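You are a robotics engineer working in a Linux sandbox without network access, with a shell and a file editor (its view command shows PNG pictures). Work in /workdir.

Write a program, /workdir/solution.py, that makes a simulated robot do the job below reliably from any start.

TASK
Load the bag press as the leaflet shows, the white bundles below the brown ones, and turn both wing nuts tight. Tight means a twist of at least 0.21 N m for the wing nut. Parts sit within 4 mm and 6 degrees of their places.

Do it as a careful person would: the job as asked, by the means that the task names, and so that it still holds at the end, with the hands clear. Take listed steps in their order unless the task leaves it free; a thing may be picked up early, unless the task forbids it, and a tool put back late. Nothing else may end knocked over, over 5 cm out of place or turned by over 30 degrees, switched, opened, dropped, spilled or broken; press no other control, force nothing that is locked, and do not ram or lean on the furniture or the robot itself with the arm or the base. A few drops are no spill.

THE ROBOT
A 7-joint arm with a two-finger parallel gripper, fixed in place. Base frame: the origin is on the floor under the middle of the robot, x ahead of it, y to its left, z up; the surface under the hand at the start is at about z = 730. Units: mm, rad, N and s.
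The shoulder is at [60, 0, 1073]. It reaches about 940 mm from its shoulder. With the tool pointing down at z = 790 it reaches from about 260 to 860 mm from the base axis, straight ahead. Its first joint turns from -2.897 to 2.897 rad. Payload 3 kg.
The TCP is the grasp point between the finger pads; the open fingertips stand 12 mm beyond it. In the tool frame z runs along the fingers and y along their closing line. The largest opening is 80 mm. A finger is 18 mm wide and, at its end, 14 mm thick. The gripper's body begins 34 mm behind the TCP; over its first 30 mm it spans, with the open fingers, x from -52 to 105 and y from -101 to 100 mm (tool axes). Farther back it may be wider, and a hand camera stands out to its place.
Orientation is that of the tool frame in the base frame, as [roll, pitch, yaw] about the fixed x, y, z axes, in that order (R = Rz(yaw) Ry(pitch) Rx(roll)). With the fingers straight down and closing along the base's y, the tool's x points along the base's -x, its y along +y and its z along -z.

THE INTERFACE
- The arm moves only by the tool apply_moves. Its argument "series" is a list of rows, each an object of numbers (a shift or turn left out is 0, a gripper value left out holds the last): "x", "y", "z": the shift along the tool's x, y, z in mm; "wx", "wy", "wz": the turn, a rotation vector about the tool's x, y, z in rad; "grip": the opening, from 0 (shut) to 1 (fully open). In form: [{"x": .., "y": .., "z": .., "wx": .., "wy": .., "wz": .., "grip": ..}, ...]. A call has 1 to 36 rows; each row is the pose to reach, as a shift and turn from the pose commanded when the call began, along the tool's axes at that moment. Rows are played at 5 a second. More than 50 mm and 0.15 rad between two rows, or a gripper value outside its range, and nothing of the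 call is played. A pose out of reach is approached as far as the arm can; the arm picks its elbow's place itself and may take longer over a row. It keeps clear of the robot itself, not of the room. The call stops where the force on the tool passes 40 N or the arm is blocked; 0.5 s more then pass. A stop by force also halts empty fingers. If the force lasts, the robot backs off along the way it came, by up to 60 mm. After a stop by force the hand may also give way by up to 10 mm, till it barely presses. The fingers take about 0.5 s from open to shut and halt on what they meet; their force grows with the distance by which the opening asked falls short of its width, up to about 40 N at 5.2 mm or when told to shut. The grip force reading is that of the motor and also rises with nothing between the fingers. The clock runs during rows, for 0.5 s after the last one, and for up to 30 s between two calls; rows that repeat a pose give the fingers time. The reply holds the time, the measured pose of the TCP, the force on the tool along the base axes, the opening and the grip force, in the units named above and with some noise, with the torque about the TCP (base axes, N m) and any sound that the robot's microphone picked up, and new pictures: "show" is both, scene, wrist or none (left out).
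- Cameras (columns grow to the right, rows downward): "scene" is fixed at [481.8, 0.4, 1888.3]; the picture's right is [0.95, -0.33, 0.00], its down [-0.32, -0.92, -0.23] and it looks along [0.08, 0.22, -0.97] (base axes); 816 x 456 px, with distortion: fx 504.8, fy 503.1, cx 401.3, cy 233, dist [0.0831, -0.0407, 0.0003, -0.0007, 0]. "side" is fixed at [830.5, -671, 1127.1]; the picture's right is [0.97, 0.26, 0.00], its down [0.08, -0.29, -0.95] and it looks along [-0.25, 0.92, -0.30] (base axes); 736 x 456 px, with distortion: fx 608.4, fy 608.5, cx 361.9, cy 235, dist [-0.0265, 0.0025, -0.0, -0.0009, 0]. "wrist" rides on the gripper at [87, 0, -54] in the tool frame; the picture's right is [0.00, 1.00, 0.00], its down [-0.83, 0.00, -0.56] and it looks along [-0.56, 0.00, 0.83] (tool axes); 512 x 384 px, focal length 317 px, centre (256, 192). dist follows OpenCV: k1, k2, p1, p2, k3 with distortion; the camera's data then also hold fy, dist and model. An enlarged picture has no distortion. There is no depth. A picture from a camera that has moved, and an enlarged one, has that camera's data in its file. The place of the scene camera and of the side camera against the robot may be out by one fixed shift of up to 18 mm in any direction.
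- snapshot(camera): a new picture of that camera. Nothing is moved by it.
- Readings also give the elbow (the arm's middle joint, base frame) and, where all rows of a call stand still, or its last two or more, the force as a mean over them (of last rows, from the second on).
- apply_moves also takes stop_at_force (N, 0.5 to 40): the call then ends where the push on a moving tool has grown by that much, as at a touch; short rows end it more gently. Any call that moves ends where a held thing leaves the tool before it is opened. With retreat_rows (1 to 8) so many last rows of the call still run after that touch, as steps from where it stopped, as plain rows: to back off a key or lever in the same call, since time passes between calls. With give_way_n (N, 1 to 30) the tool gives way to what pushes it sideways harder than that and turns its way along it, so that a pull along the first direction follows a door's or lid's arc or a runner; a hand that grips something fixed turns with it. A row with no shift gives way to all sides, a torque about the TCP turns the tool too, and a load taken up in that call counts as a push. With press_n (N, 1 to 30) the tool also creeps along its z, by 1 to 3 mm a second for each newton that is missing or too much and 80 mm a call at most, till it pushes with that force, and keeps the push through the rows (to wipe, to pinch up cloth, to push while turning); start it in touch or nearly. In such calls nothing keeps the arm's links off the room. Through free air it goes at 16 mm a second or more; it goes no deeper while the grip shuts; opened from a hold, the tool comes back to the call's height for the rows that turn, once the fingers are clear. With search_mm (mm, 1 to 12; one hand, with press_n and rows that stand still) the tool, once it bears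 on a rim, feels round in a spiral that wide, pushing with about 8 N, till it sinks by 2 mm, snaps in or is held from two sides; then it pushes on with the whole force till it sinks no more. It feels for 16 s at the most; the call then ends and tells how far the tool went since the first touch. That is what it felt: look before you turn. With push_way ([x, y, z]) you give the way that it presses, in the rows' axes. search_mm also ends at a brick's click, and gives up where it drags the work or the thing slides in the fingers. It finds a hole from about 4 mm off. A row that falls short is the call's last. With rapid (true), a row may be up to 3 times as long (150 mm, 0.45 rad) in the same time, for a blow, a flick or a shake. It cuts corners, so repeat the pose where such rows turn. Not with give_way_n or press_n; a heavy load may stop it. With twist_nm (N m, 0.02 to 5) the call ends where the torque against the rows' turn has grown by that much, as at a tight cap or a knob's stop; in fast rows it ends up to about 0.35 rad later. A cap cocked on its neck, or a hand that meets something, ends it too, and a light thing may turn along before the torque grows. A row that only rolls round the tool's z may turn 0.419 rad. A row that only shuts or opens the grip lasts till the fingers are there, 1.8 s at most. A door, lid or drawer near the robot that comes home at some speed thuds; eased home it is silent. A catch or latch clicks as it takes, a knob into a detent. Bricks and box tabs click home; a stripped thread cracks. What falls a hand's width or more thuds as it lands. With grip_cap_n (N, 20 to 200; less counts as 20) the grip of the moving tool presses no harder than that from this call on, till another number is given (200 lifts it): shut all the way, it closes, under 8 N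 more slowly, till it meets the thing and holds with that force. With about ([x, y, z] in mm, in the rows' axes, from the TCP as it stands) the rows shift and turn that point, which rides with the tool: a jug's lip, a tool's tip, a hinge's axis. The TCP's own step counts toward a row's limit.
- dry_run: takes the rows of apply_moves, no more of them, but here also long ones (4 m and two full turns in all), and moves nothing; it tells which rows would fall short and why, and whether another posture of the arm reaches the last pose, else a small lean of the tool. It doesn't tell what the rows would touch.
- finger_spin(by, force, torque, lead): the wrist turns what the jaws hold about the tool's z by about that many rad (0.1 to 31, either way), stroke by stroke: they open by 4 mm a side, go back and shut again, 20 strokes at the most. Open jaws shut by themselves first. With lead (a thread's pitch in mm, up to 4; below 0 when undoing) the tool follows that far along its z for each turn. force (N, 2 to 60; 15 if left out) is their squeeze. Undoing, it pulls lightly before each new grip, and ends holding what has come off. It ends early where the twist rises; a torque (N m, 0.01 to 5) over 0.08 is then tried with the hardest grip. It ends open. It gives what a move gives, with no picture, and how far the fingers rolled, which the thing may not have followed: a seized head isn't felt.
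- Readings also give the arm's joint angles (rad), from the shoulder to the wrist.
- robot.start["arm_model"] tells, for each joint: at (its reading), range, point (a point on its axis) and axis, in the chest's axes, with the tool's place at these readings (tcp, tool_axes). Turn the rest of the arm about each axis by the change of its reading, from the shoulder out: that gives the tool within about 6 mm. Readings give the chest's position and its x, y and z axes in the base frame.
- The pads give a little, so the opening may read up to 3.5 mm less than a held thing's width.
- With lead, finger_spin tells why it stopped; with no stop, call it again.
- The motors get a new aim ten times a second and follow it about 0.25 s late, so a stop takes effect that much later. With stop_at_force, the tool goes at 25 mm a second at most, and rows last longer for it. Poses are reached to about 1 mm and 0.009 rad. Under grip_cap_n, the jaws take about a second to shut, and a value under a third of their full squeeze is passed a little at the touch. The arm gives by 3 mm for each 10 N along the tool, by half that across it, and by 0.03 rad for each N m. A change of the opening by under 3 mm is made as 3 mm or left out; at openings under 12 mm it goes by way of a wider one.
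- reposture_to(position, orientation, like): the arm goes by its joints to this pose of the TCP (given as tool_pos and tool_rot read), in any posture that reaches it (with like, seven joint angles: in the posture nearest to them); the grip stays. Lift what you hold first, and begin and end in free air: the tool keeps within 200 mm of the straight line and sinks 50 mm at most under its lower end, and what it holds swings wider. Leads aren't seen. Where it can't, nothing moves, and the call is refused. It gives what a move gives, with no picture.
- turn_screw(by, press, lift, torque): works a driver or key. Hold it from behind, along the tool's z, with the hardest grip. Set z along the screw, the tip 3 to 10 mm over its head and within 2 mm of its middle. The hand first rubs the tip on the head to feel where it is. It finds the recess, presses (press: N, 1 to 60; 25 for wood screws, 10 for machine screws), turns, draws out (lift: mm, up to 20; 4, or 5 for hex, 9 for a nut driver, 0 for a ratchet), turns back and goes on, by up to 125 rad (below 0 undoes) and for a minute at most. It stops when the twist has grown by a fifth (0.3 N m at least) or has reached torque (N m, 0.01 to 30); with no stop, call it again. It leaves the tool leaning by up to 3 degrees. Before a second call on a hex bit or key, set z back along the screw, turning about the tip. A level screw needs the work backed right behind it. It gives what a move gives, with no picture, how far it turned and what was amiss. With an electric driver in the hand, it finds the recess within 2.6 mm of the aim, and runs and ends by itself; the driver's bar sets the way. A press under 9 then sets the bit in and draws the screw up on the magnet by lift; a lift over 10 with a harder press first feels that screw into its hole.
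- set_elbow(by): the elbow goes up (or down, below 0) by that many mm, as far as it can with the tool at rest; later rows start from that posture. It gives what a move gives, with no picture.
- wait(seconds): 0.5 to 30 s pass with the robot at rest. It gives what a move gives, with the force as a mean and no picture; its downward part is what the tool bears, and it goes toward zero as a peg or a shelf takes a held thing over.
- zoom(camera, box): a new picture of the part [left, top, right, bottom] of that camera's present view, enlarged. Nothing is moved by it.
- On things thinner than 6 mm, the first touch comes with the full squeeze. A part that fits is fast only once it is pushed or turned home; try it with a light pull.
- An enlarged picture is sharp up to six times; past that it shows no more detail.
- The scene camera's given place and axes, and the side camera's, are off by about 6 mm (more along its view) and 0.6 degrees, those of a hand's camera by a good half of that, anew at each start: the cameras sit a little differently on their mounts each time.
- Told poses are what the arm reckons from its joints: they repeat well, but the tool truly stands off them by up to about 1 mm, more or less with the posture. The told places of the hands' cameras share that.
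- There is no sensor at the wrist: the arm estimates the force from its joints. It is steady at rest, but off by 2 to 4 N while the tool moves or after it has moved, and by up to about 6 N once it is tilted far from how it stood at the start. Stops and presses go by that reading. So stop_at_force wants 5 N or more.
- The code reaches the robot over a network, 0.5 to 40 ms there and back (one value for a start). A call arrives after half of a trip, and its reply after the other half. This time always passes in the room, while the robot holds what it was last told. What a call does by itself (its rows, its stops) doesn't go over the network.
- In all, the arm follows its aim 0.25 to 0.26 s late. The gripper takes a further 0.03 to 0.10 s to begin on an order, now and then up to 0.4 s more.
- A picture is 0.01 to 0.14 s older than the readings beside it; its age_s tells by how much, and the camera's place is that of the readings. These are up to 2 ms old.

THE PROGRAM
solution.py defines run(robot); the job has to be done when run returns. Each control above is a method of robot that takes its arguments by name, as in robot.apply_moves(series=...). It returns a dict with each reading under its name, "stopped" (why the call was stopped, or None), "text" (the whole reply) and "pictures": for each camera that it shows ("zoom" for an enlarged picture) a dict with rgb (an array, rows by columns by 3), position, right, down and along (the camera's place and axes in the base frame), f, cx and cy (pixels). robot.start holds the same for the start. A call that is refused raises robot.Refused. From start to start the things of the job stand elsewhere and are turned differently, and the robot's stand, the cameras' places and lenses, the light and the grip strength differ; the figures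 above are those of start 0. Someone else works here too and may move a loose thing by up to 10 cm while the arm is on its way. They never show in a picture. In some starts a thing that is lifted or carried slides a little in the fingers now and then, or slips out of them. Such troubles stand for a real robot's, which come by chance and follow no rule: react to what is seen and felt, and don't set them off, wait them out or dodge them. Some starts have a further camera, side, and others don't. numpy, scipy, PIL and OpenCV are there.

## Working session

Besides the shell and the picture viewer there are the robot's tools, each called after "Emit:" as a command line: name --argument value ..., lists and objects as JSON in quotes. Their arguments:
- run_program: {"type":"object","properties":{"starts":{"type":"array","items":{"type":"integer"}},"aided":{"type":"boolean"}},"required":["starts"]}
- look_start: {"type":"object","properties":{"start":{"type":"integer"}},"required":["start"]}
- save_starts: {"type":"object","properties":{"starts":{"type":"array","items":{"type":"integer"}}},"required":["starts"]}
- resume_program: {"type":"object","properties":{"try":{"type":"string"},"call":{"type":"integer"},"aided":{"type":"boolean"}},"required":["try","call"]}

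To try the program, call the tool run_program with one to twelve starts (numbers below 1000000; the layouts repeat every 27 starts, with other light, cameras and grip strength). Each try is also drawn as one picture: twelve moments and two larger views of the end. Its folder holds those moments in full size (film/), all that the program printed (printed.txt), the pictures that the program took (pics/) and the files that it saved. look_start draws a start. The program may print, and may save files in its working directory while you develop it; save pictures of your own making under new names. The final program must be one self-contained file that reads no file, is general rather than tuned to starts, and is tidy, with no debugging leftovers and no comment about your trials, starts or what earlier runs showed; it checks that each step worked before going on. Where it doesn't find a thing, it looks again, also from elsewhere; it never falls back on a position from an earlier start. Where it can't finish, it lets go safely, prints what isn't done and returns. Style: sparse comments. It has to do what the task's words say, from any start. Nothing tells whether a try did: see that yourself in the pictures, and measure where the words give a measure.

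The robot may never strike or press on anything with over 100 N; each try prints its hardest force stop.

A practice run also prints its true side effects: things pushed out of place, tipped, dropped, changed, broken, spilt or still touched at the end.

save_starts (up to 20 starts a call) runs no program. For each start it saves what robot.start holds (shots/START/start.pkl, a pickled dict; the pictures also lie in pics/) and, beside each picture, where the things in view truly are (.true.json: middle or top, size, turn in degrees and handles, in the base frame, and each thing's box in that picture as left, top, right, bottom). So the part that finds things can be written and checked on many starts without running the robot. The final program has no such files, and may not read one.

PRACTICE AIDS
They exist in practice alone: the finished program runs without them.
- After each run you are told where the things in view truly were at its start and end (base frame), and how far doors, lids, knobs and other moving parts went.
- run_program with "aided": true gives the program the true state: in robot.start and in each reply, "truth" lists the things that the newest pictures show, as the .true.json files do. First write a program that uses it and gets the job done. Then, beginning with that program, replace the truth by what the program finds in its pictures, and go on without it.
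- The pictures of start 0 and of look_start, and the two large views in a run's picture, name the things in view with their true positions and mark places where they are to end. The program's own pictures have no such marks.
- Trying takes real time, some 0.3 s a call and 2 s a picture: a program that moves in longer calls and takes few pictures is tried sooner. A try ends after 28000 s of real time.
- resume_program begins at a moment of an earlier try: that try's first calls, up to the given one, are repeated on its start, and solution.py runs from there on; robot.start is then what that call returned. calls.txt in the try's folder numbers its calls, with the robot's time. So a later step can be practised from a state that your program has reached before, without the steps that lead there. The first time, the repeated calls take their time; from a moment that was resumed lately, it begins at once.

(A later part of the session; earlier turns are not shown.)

View /workdir/tmp/a.png

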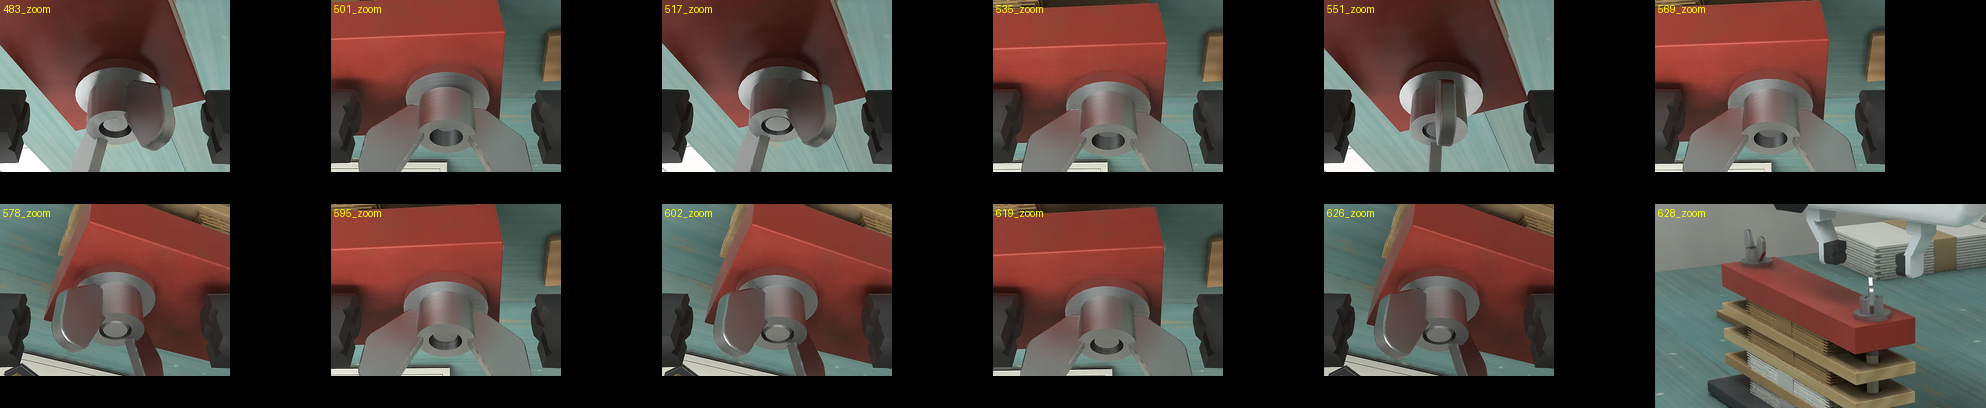

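```bash
cd /workdir; ls; ls dev runs shots | head -100; cat dev/base0.py
```

```text
dev
pics
runs
shots
solution.py
start0
tmp
dev:
base0.py
e1.py
e10.py
e11.py
e12.py
e13.py
e14.py
e15.py
e2.py
e3.py
e4.py
e5.py
e6.py
e7.py
e8.py
e9.py
mont.py

runs:
003_start0
004_start0
005_start0
006_start0
007_start0
008_start0
009_start0
010_start0
011_start0
012_start0
013_start0
014_start0
015_start0
016_start0
017_start0
018_start0
019_start0

shots:
0
1
10
11
12
13
14
15
16
17
18
19
2
20
21
22
23
24
25
26
27
28
29
3
4
5
6
7
8
9
import numpy as np, cv2, math, pickle
from math import radians as rad, pi
from scipy.spatial.transform import Rotation as Rot

def rotm(v): return Rot.from_rotvec(v).as_matrix()
def rotv(R): return Rot.from_matrix(R).as_rotvec()
def Rz(a): return rotm([0,0,a])
def unit(a): return np.array([math.cos(a),math.sin(a),0.])
UP=np.array([0,0,1.])
def down(a):
    c,s=math.cos(a),math.sin(a)
    return np.array([[c,s,0],[s,-c,0],[0,0,-1.]])
def azim(p): return math.atan2(p[1],p[0]-60)
def relhead(h,p): return (h-azim(p)-rad(45))%(2*pi)+rad(45)

class Arm:
    def __init__(s, robot):
        s.r=robot; s.take(robot.start); s.log=[]; s.cp,s.cR=s.p.copy(),s.R.copy()
    def take(s, o):
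        if 'tool_pos' in o:
            s.o=o; s.p=np.array(o['tool_pos'],float); s.R=Rot.from_euler('xyz',o['tool_rot']).as_matrix(); s.q=np.array(o['joint angles'])
        return o
    def sync(s): s.cp,s.cR=s.p.copy(),s.R.copy()
    def show(s,tag):
        o=s.o
        print(tag,'p',s.p,'e',np.round(s.p-s.cp,1),np.round(rotv(s.R@s.cR.T),3),'F',o['force'],o['ft_torque'],'op',o['opening'],o['grip_force'],'q',np.round(s.q,1),'t',o['time_s'],(o['stopped'] or '')[:40],o.get('sound',''))
    def path(s,poses,grip=None,tag='go',**kw):
        while poses:
            part,poses=poses[:36],poses[36:]
            rows=[dict(zip(('x','y','z','wx','wy','wz'),map(float,np.r_[s.cR.T@(p-s.cp),rotv(s.cR.T@R)]))) for p,R in part]
            if grip is not None: rows[0]['grip']=grip/80
            o=s.take(s.r.apply_moves(series=rows,**kw))
            s.cp,s.cR=part[-1]
            s.show(tag)
            if o['stopped'] or np.linalg.norm(s.p-s.cp)>6: s.sync(); break
            if 'stop_at_force' not in kw:
                s.cp=s.cp+.4*(s.p-s.cp); s.cR=rotm(.4*rotv(s.R@s.cR.T))@s.cR
        return o
    def go(s,p,R=None,step=40,turn=0.13,**kw):
        R=s.cR if R is None else R; p=np.array(p,float)
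        w=rotv(s.cR.T@R)
        n=max(1,math.ceil(np.linalg.norm(p-s.cp)/step),math.ceil(np.linalg.norm(w)/turn))
        return s.path([(s.cp+(p-s.cp)*i/n,s.cR@rotm(w*i/n)) for i in range(1,n+1)]+[(p,R)],**kw)
    def travel(s,p,h,**kw):
        p=np.array(p,float)
        h0=math.atan2(s.cR[1,0],s.cR[0,0]); r0,r1=relhead(h0,s.cp),relhead(h,p)
        dh=r1+azim(p)-r0-azim(s.cp)
        n=max(1,math.ceil(np.linalg.norm(p-s.cp)/40),math.ceil(abs(dh)/0.13))
        w=rotv(s.cR.T@down(h0))
        n=max(n,math.ceil(math.hypot(dh,np.linalg.norm(w))/.13))
        return s.path([(s.cp+(p-s.cp)*i/n,Rz(dh*i/n)@s.cR@rotm(w*i/n)) for i in range(1,n+1)]+[(p,down(h))],**kw)
    def grip(s,mm,n=2,**kw):
        o=s.take(s.r.apply_moves(series=[{'grip':mm/80}]*n,**kw)); s.show('grip')
        return o
    def snap(s,cam='wrist'):
        o=s.r.snapshot(camera=cam); pic=o['pictures'][cam]
        s.log.append(dict(pic=pic,p=s.p.copy(),R=s.R.copy(),op=s.o['opening']))
        return pic
    def zoom(s,box,cam='wrist'):
        o=s.r.zoom(camera=cam,box=[int(b) for b in box]); pic=o['pictures']['zoom']
        s.log.append(dict(pic=pic,p=s.p.copy(),R=s.R.copy(),op=s.o['opening']))
        return pic
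    def zoom_at(s,pic,P,mm,cam='wrist'):
        d=np.array(P)-pic['position']; z=d@pic['along']
        u=pic['cx']+pic['f']*(d@pic['right'])/z; v=pic['cy']+pic['f']*(d@pic['down'])/z
        H,W=pic['rgb'].shape[:2]
        h=max(mm*pic['f']/z,H/12); w=h*W/H
        return s.zoom([max(0,u-w),max(0,v-h),min(W,u+w),min(H,v+h)],cam)
    def save(s): pickle.dump(s.log,open('log.pkl','wb'))
    def dry(s,poses):
        rows=[dict(zip(('x','y','z','wx','wy','wz'),map(float,np.r_[s.cR.T@(p-s.cp),rotv(s.cR.T@R)]))) for p,R in poses]
        return s.r.dry_run(series=rows)['text']
    def roll(s,ang,dz=0,step=0.4,**kw):
        n=max(1,math.ceil(abs(ang)/step))
        rows=[dict(wz=ang*i/n,z=dz*i/n) for i in range(1,n+1)]
        o=s.take(s.r.apply_moves(series=rows,**kw))
        s.cp=s.cp+s.cR[:,2]*dz; s.cR=s.cR@rotm([0,0,ang])
        s.show('roll')
        if o['stopped'] or 'press_n' in kw: s.sync()
        return o
```

```bash
cd /workdir; cat dev/e15.py; ls shots/0 shots/0/pics; cat shots/0/pics/*scene*.true.json | head -150
```

```text
def run(robot):
    a=Arm(robot); S=a.snap('side')
    a.show=lambda tag:None
    C=np.array([447.6,342.2,0.]); H=rad(-42)
    P=[C-108*unit(H),C+108*unit(H)]
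    hs=[rad(159+90),rad(187+90)]
    z=[868+14.5,865+14.5]
    done=[0,0]
    for k in range(22):
        i=k%2 if k>3 else 0
        h=hs[i]+pi
        if not 195<math.degrees(relhead(h,P[i]))<375: h=hs[i]
        a.travel(P[i]+915*UP,h,grip=62); a.go(P[i]+z[i]*UP); a.grip(0)
        T=[]; t0=a.o['ft_torque'][2]; op=a.o['opening']
        n=2 if k<6 else 10
        for j in range(n):
            o=a.roll(pi/n,dz=.75/n,step=.16,twist_nm=0.6); T.append(o['ft_torque'][2])
            if o['stopped'] or T[-1]>.55: print(o['stopped'], set(o)-set(robot.start)); done[i]+=1; break
        print(i,round(a.p[2],1),op,a.o['opening'],t0,T,a.o['force'],round(math.degrees(math.atan2(a.R[1,0],a.R[0,0]))))
        hs[i]=math.atan2(a.R[1,0],a.R[0,0]); z[i]-=.75
        a.grip(62); 
        if k>5: a.zoom([128,192,384,384])
        a.go(a.cp+35*UP)
        if min(done)>=2: break
    a.zoom_at(S,C+840*UP,90,'side')
    a.save()
shots/0:
pics
start.pkl

shots/0/pics:
000_scene.json
000_scene.png
000_scene.true.json
000_side.json
000_side.png
000_side.true.json
000_wrist.json
000_wrist.png
000_wrist.true.json
{"time_s": 0.0, "things": [{"name": "press bed", "centre": [448.0, 343.0, 801.0], "size": [270.0, 90.0, 143.0], "yaw": -42.0, "tilt": 0, "foot_top_z": [730.0, 872.0], "box": [280, 184, 400, 261]}, {"name": "white bag bundle", "centre": [210.0, 414.0, 738.0], "size": [160.0, 54.0, 16.0], "yaw": -60.0, "tilt": 0, "foot_top_z": [730.0, 746.0], "box": [201, 196, 267, 257]}, {"name": "press board", "centre": [599.0, 179.0, 735.0], "size": [256.0, 56.0, 10.0], "yaw": 45.0, "tilt": 0, "foot_top_z": [730.0, 740.0], "box": [389, 213, 458, 321]}, {"name": "white bag bundle", "centre": [403.0, 207.0, 738.0], "size": [160.0, 54.0, 16.0], "yaw": 147.0, "tilt": 0, "foot_top_z": [730.0, 746.0], "box":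 [303, 262, 376, 302]}, {"name": "press board", "centre": [676.0, 137.0, 735.0], "size": [256.0, 56.0, 10.0], "yaw": 46.0, "tilt": 0, "foot_top_z": [730.0, 740.0], "box": [427, 218, 494, 328]}, {"name": "brown bag bundle", "centre": [490.0, 693.0, 738.0], "size": [160.0, 54.0, 16.0], "yaw": 166.0, "tilt": 0, "foot_top_z": [730.0, 746.0], "box": [281, 76, 346, 104]}, {"name": "press board", "centre": [841.0, 8.0, 735.0], "size": [256.0, 56.0, 10.0], "yaw": -173.0, "tilt": 0, "foot_top_z": [730.0, 740.0], "box": [494, 266, 606, 338]}, {"name": "brown bag bundle", "centre": [121.0, 546.0, 738.0], "size": [160.0, 54.0, 16.0], "yaw": 57.0, "tilt": 0, "foot_top_z": [730.0, 746.0], "box": [169, 155, 206, 221]}, {"name": "press beam", "centre": [680.0, 422.0, 741.0], "size": [256.0, 56.0, 22.0], "yaw": -56.0, "tilt": 0, "foot_top_z": [730.0, 752.0], "box": [373, 123, 472, 202]}, {"name": "washer", "centre": [317.0, 605.0, 748.0], "size": [30.0, 29.0, 4.0], "yaw": -40.0, "tilt": 0, "foot_top_z": [746.0, 750.0], "box": [249, 134, 262, 145]}, {"name": "washer", "centre": [359.0, 570.0, 748.0], "size": [30.0, 29.0, 4.0], "yaw": -40.0, "tilt": 0, "foot_top_z": [746.0, 750.0], "box": [270, 141, 282, 153]}, {"name": "wing nut", "centre": [454.0, 500.0, 739.0], "size": [18.0, 50.0, 26.0], "yaw": 19.0, "tilt": 90, "foot_top_z": [730.0, 748.0], "box": [316, 152, 333, 170]}, {"name": "wing nut", "centre": [375.0, 798.0, 739.0], "size": [18.0, 50.0, 26.0], "yaw": 161.0, "tilt": 90, "foot_top_z": [730.0, 748.0], "box": [252, 58, 264, 77]}, {"name": "washer rest", "centre": [301.0, 618.0, 738.0], "size": [200.0, 60.0, 16.0], "yaw": -40.0, "tilt": 0, "foot_top_z": [730.0, 746.0], "box": [206, 115, 292, 164]}]}
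```

```bash
cd /workdir; python3 dev/mont.py tmp/m1.png 2 1 shots/{0,1,2,3,4,5,6,7}/pics/000_scene.png; cat dev/mont.py; python3 - <<'E'
import pickle
s=pickle.load(open('shots/3/start.pkl','rb'))
for k,v in s.items():
    if k=='pictures':
        for c,p in v.items(): print(c,{a:(b if a!='rgb' else b.shape) for a,b in p.items()})
    else: print(k,v)
E
```

```text
import sys
from PIL import Image, ImageDraw
import os
def mont(files,out,cols=3,scale=1.0):
    ims=[Image.open(f).convert('RGB') for f in files]
    w=int(max(i.width for i in ims)*scale); h=int(max(i.height for i in ims)*scale)
    W=Image.new('RGB',(w*cols,h*((len(ims)+cols-1)//cols)))
    for k,(f,i) in enumerate(zip(files,ims)):
        i=i.resize((int(i.width*scale),int(i.height*scale)),Image.LANCZOS)
        ImageDraw.Draw(i).text((3,3),os.path.basename(f)[:-4],fill=(255,255,0))
        W.paste(i,((k%cols)*w,(k//cols)*h))
    W.save(out)
if __name__=='__main__':
    mont(sys.argv[4:],sys.argv[1],int(sys.argv[2]),float(sys.argv[3]))
stopped None
text time_s: 0.0
tool_pos: [482.3, 83.9, 1053.6]
tool_rot: [-3.141, 0.002, 3.141]
force: [0.0, 0.0, 0.0]
ft_torque: [0.0, 0.0, 0.0]
opening: 80.0
grip_force: 0.1
joint angles: [0.182, -0.333, 0.014, 2.475, 0.005, 0.998, 0.192]
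elbow: [35.0, -2.8, 1399.0]
chest position: [0.1, 0.0, 1073.0]
chest axes: [[1.0, 0.0, 0.0], [0.0, 1.0, 0.0], [0.0, 0.0, 1.0]]
time_s 0.0
tool_pos [482.3, 83.9, 1053.6]
tool_rot [-3.141, 0.002, 3.141]
force [0.0, 0.0, 0.0]
ft_torque [0.0, 0.0, 0.0]
opening 80.0
grip_force 0.1
joint angles [0.182, -0.333, 0.014, 2.475, 0.005, 0.998, 0.192]
elbow [35.0, -2.8, 1399.0]
chest position [0.1, 0.0, 1073.0]
chest axes [[1.0, 0.0, 0.0], [0.0, 1.0, 0.0], [0.0, 0.0, 1.0]]
scene {'position': array([ 105.1,  344.6, 1914.4]), 'right': array([ 0.2113, -0.9774,  0.    ]), 'down': array([-0.9349, -0.2021, -0.2919]), 'along': array([ 0.2853,  0.0617, -0.9564]), 'f': 539.0, 'cx': 401.3, 'cy': 233.0, 'fy': 537.2, 'dist': array([ 0.0831, -0.0407,  0.0003, -0.0007,  0.    ]), 'model': 'radial', 'age_s': 0.038, 'rgb': (456, 816, 3)}
wrist {'position': array([ 396.5,   84.5, 1107.9]), 'right': array([3.0e-04, 1.0e+00, 1.8e-03]), 'down': array([ 0.8265, -0.0012,  0.563 ]), 'along': array([ 0.563 ,  0.0013, -0.8265]), 'f': 317.2, 'cx': 256.0, 'cy': 192.0, 'age_s': 0.046, 'rgb': (384, 512, 3)}
side {'position': array([ 667.3, -576.9, 1246. ]), 'right': array([0.9845, 0.1753, 0.    ]), 'down': array([ 0.0804, -0.4518, -0.8885]), 'along': array([-0.1557,  0.8747, -0.4589]), 'f': 608.4, 'cx': 361.9, 'cy': 235.0, 'fy': 608.5, 'dist': array([-0.0265,  0.0025, -0.    , -0.0009,  0.    ]), 'model': 'radial', 'age_s': 0.047, 'rgb': (456, 736, 3)}
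arm_model {'at': [0.18151, -0.33353, 0.01466, 2.4754, 0.00524, 0.9985, 0.19199], 'range': [[-2.86234, 2.86234], [-1.72788, 1.72788], [-2.86234, 2.86234], [0.10472, 3.03687], [-2.86234, 2.86234], [-0.57596, 3.12414], [-3.64774, 2.07694]], 'point': [[60.0, 0.0, 0.0], [60.0, 0.0, 0.0], [-41.7, -18.7, 298.6], [34.7, -3.4, 325.6], [395.5, 67.3, 187.4], [395.5, 67.3, 187.4], [482.0, 84.1, 80.5]], 'axis': [[0.0, 0.0, 1.0], [-0.1805, 0.9836, 0.0], [-0.3219, -0.0591, 0.9449], [-0.1941, 0.981, -0.0048], [0.8258, 0.1607, -0.5406], [-0.1913, 0.9815, -0.0004], [0.0012, -0.0001, -1.0]], 'slides': [False, False, False, False, False, False, False], 'tcp': [482.1, 84.1, -19.5], 'tool_axes': [[-1.0, -0.0005, -0.0012], [-0.0005, 1.0, -0.0001], [0.0012, -0.0001, -1.0]]}
```

View /workdir/tmp/m1.png

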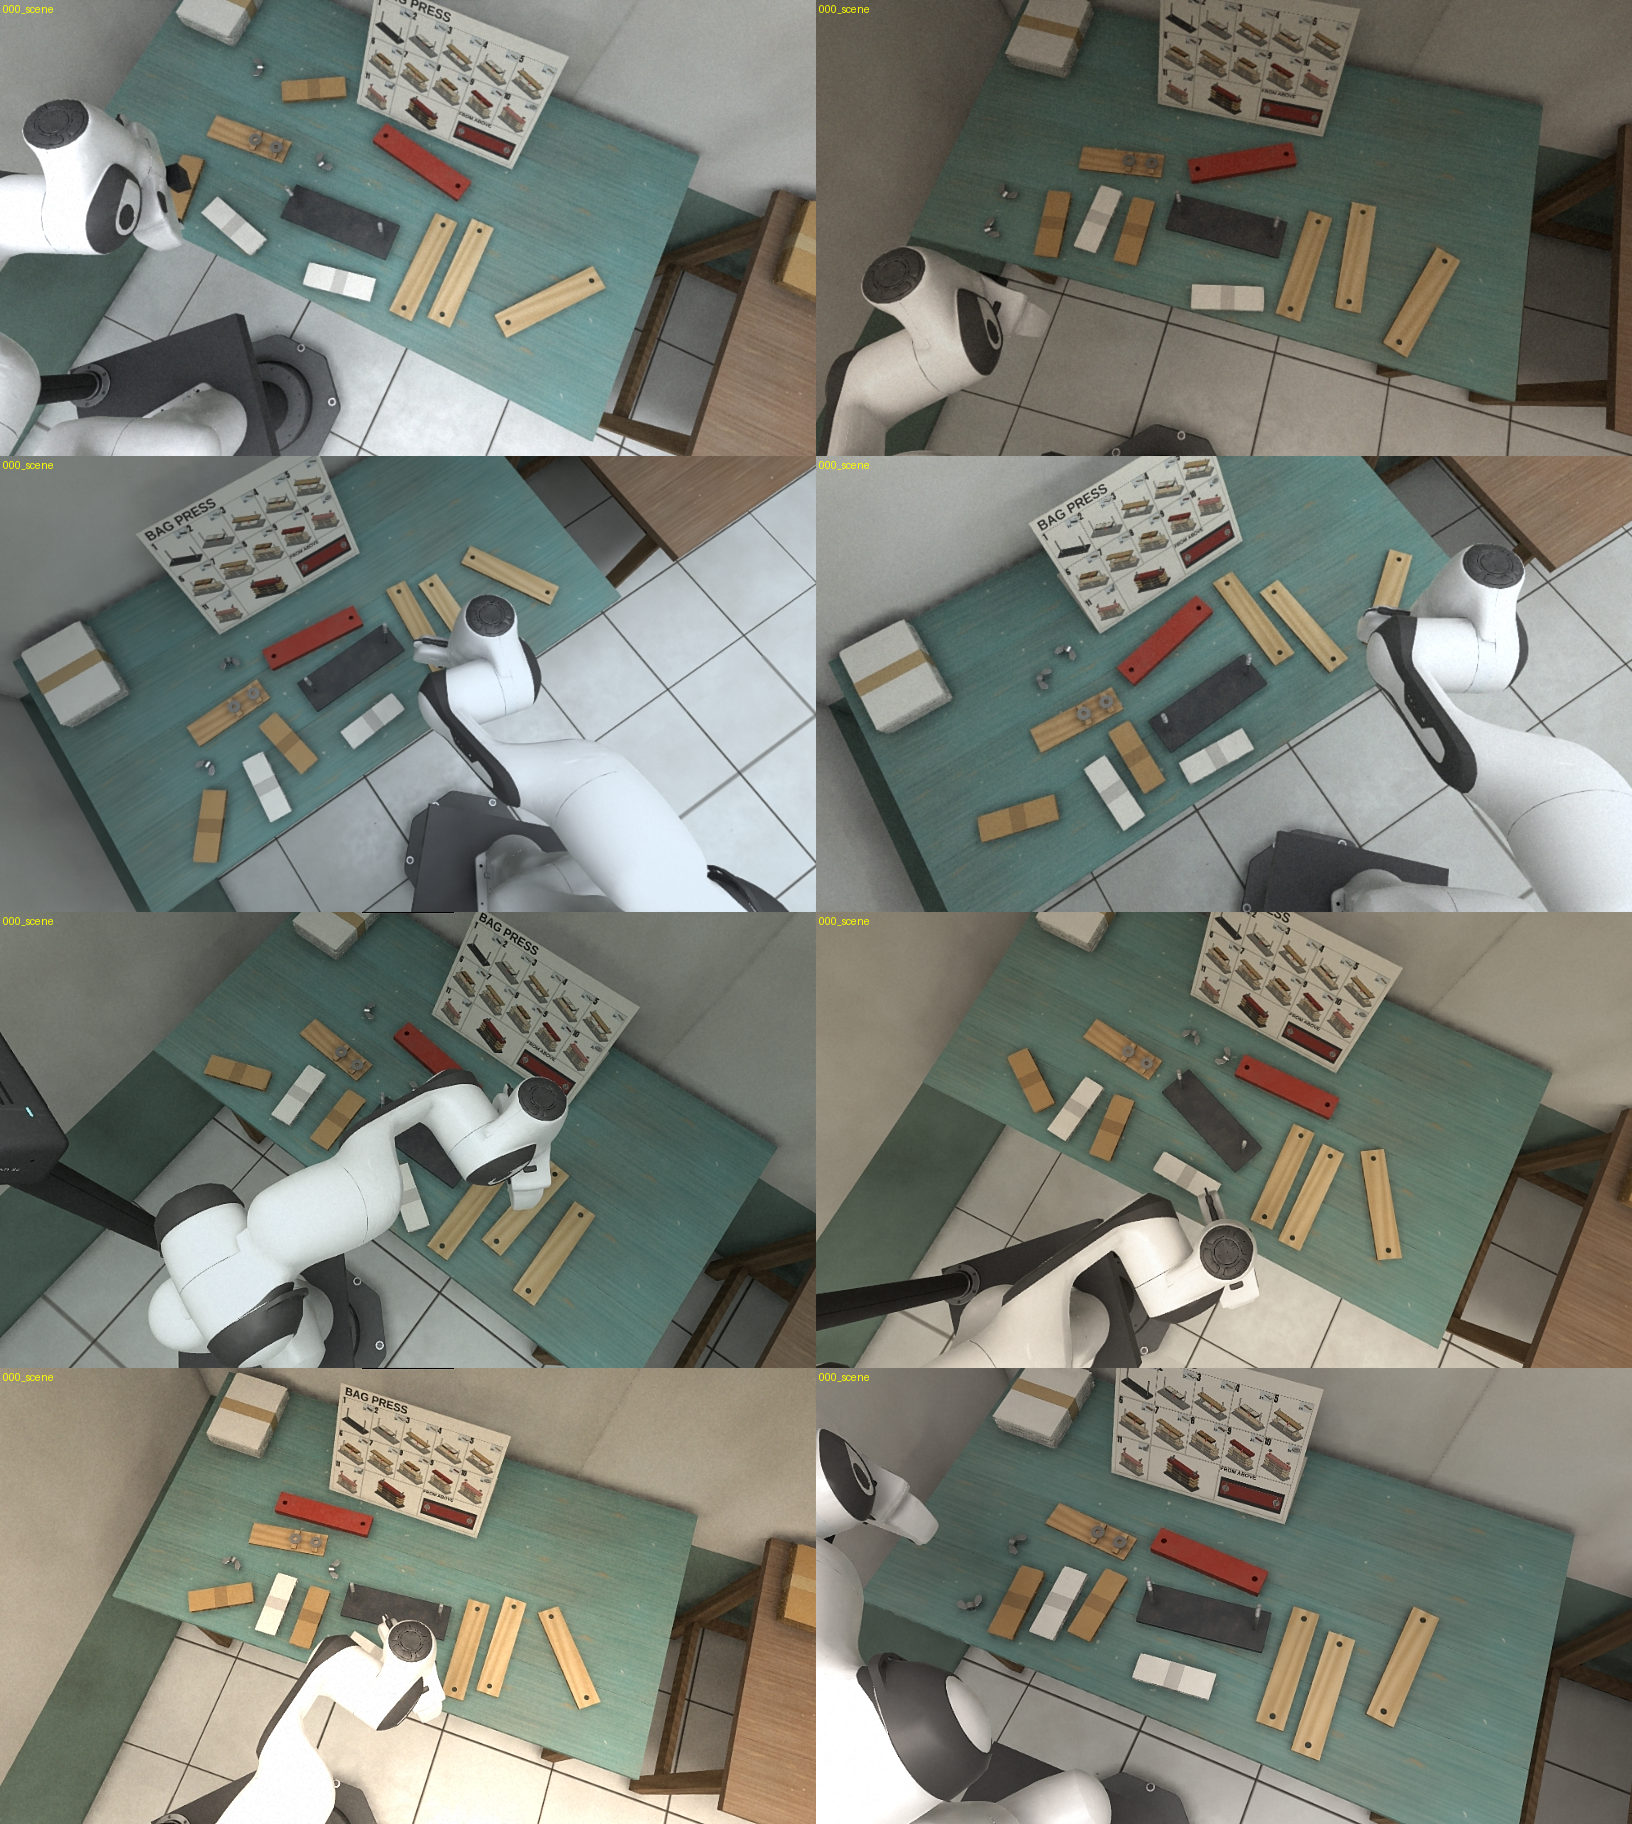

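```bash
cd /workdir; for r in runs/*; do echo $r $(ls $r/pics | grep -c wrist.png) $(ls $r/pics | grep -c zoom.png); done; ls runs/009_start0/pics | grep png | tr '\n' ' '; python3 - <<'E'
import json,glob
for s in range(27):
    T={}
    for c in ('scene','side','wrist'):
        for t in json.load(open(f'shots/{s}/pics/000_{c}.true.json'))['things']:
            T[(t['name'],tuple(t['centre']))]=t
    print(s,[(t['name'],t['centre'],t['size'],t['yaw'],t['tilt']) for t in T.values() if t['name'] not in ('press board','white bag bundle','brown bag bundle','press beam','washer','wing nut','washer rest','press bed')])
E
```

```text
runs/003_start0 1 9
runs/004_start0 12 9
runs/005_start0 1 0
runs/006_start0 1 4
runs/007_start0 17 16
runs/008_start0 3 1
runs/009_start0 0 7
runs/010_start0 1 3
runs/011_start0 2 6
runs/012_start0 0 5
runs/013_start0 0 2
runs/014_start0 4 2
runs/015_start0 3 0
runs/016_start0 1 3
runs/017_start0 1 3
runs/018_start0 0 2
runs/019_start0 0 18
134_side.png 167_zoom.png 170_zoom.png 172_zoom.png 181_zoom.png 184_zoom.png 187_zoom.png 190_zoom.png 0 []
1 []
2 []
3 []
4 []
5 []
6 []
7 []
8 []
9 []
10 []
11 []
12 []
13 []
14 []
15 []
16 []
17 []
18 []
19 [('leaflet', [611.0, 634.0, 863.0], [420.0, 193.0, 265.0], -42.0, 0)]
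20 []
21 []
22 []
23 []
24 []
25 []
26 []
```

```bash
cd /workdir; python3 dev/mont.py tmp/m1.png 4 0.8 $(ls runs/007_start0/pics/*wrist.png | head -16); python3 dev/mont.py tmp/m2.png 4 0.5 $(ls runs/009_start0/pics/*zoom.png runs/011_start0/pics/*zoom.png runs/010_start0/pics/*zoom.png| head -16); python3 -c "
from PIL import Image
print(Image.open('runs/009_start0/pics/167_zoom.png').size)"
```

```text
(512, 384)
```

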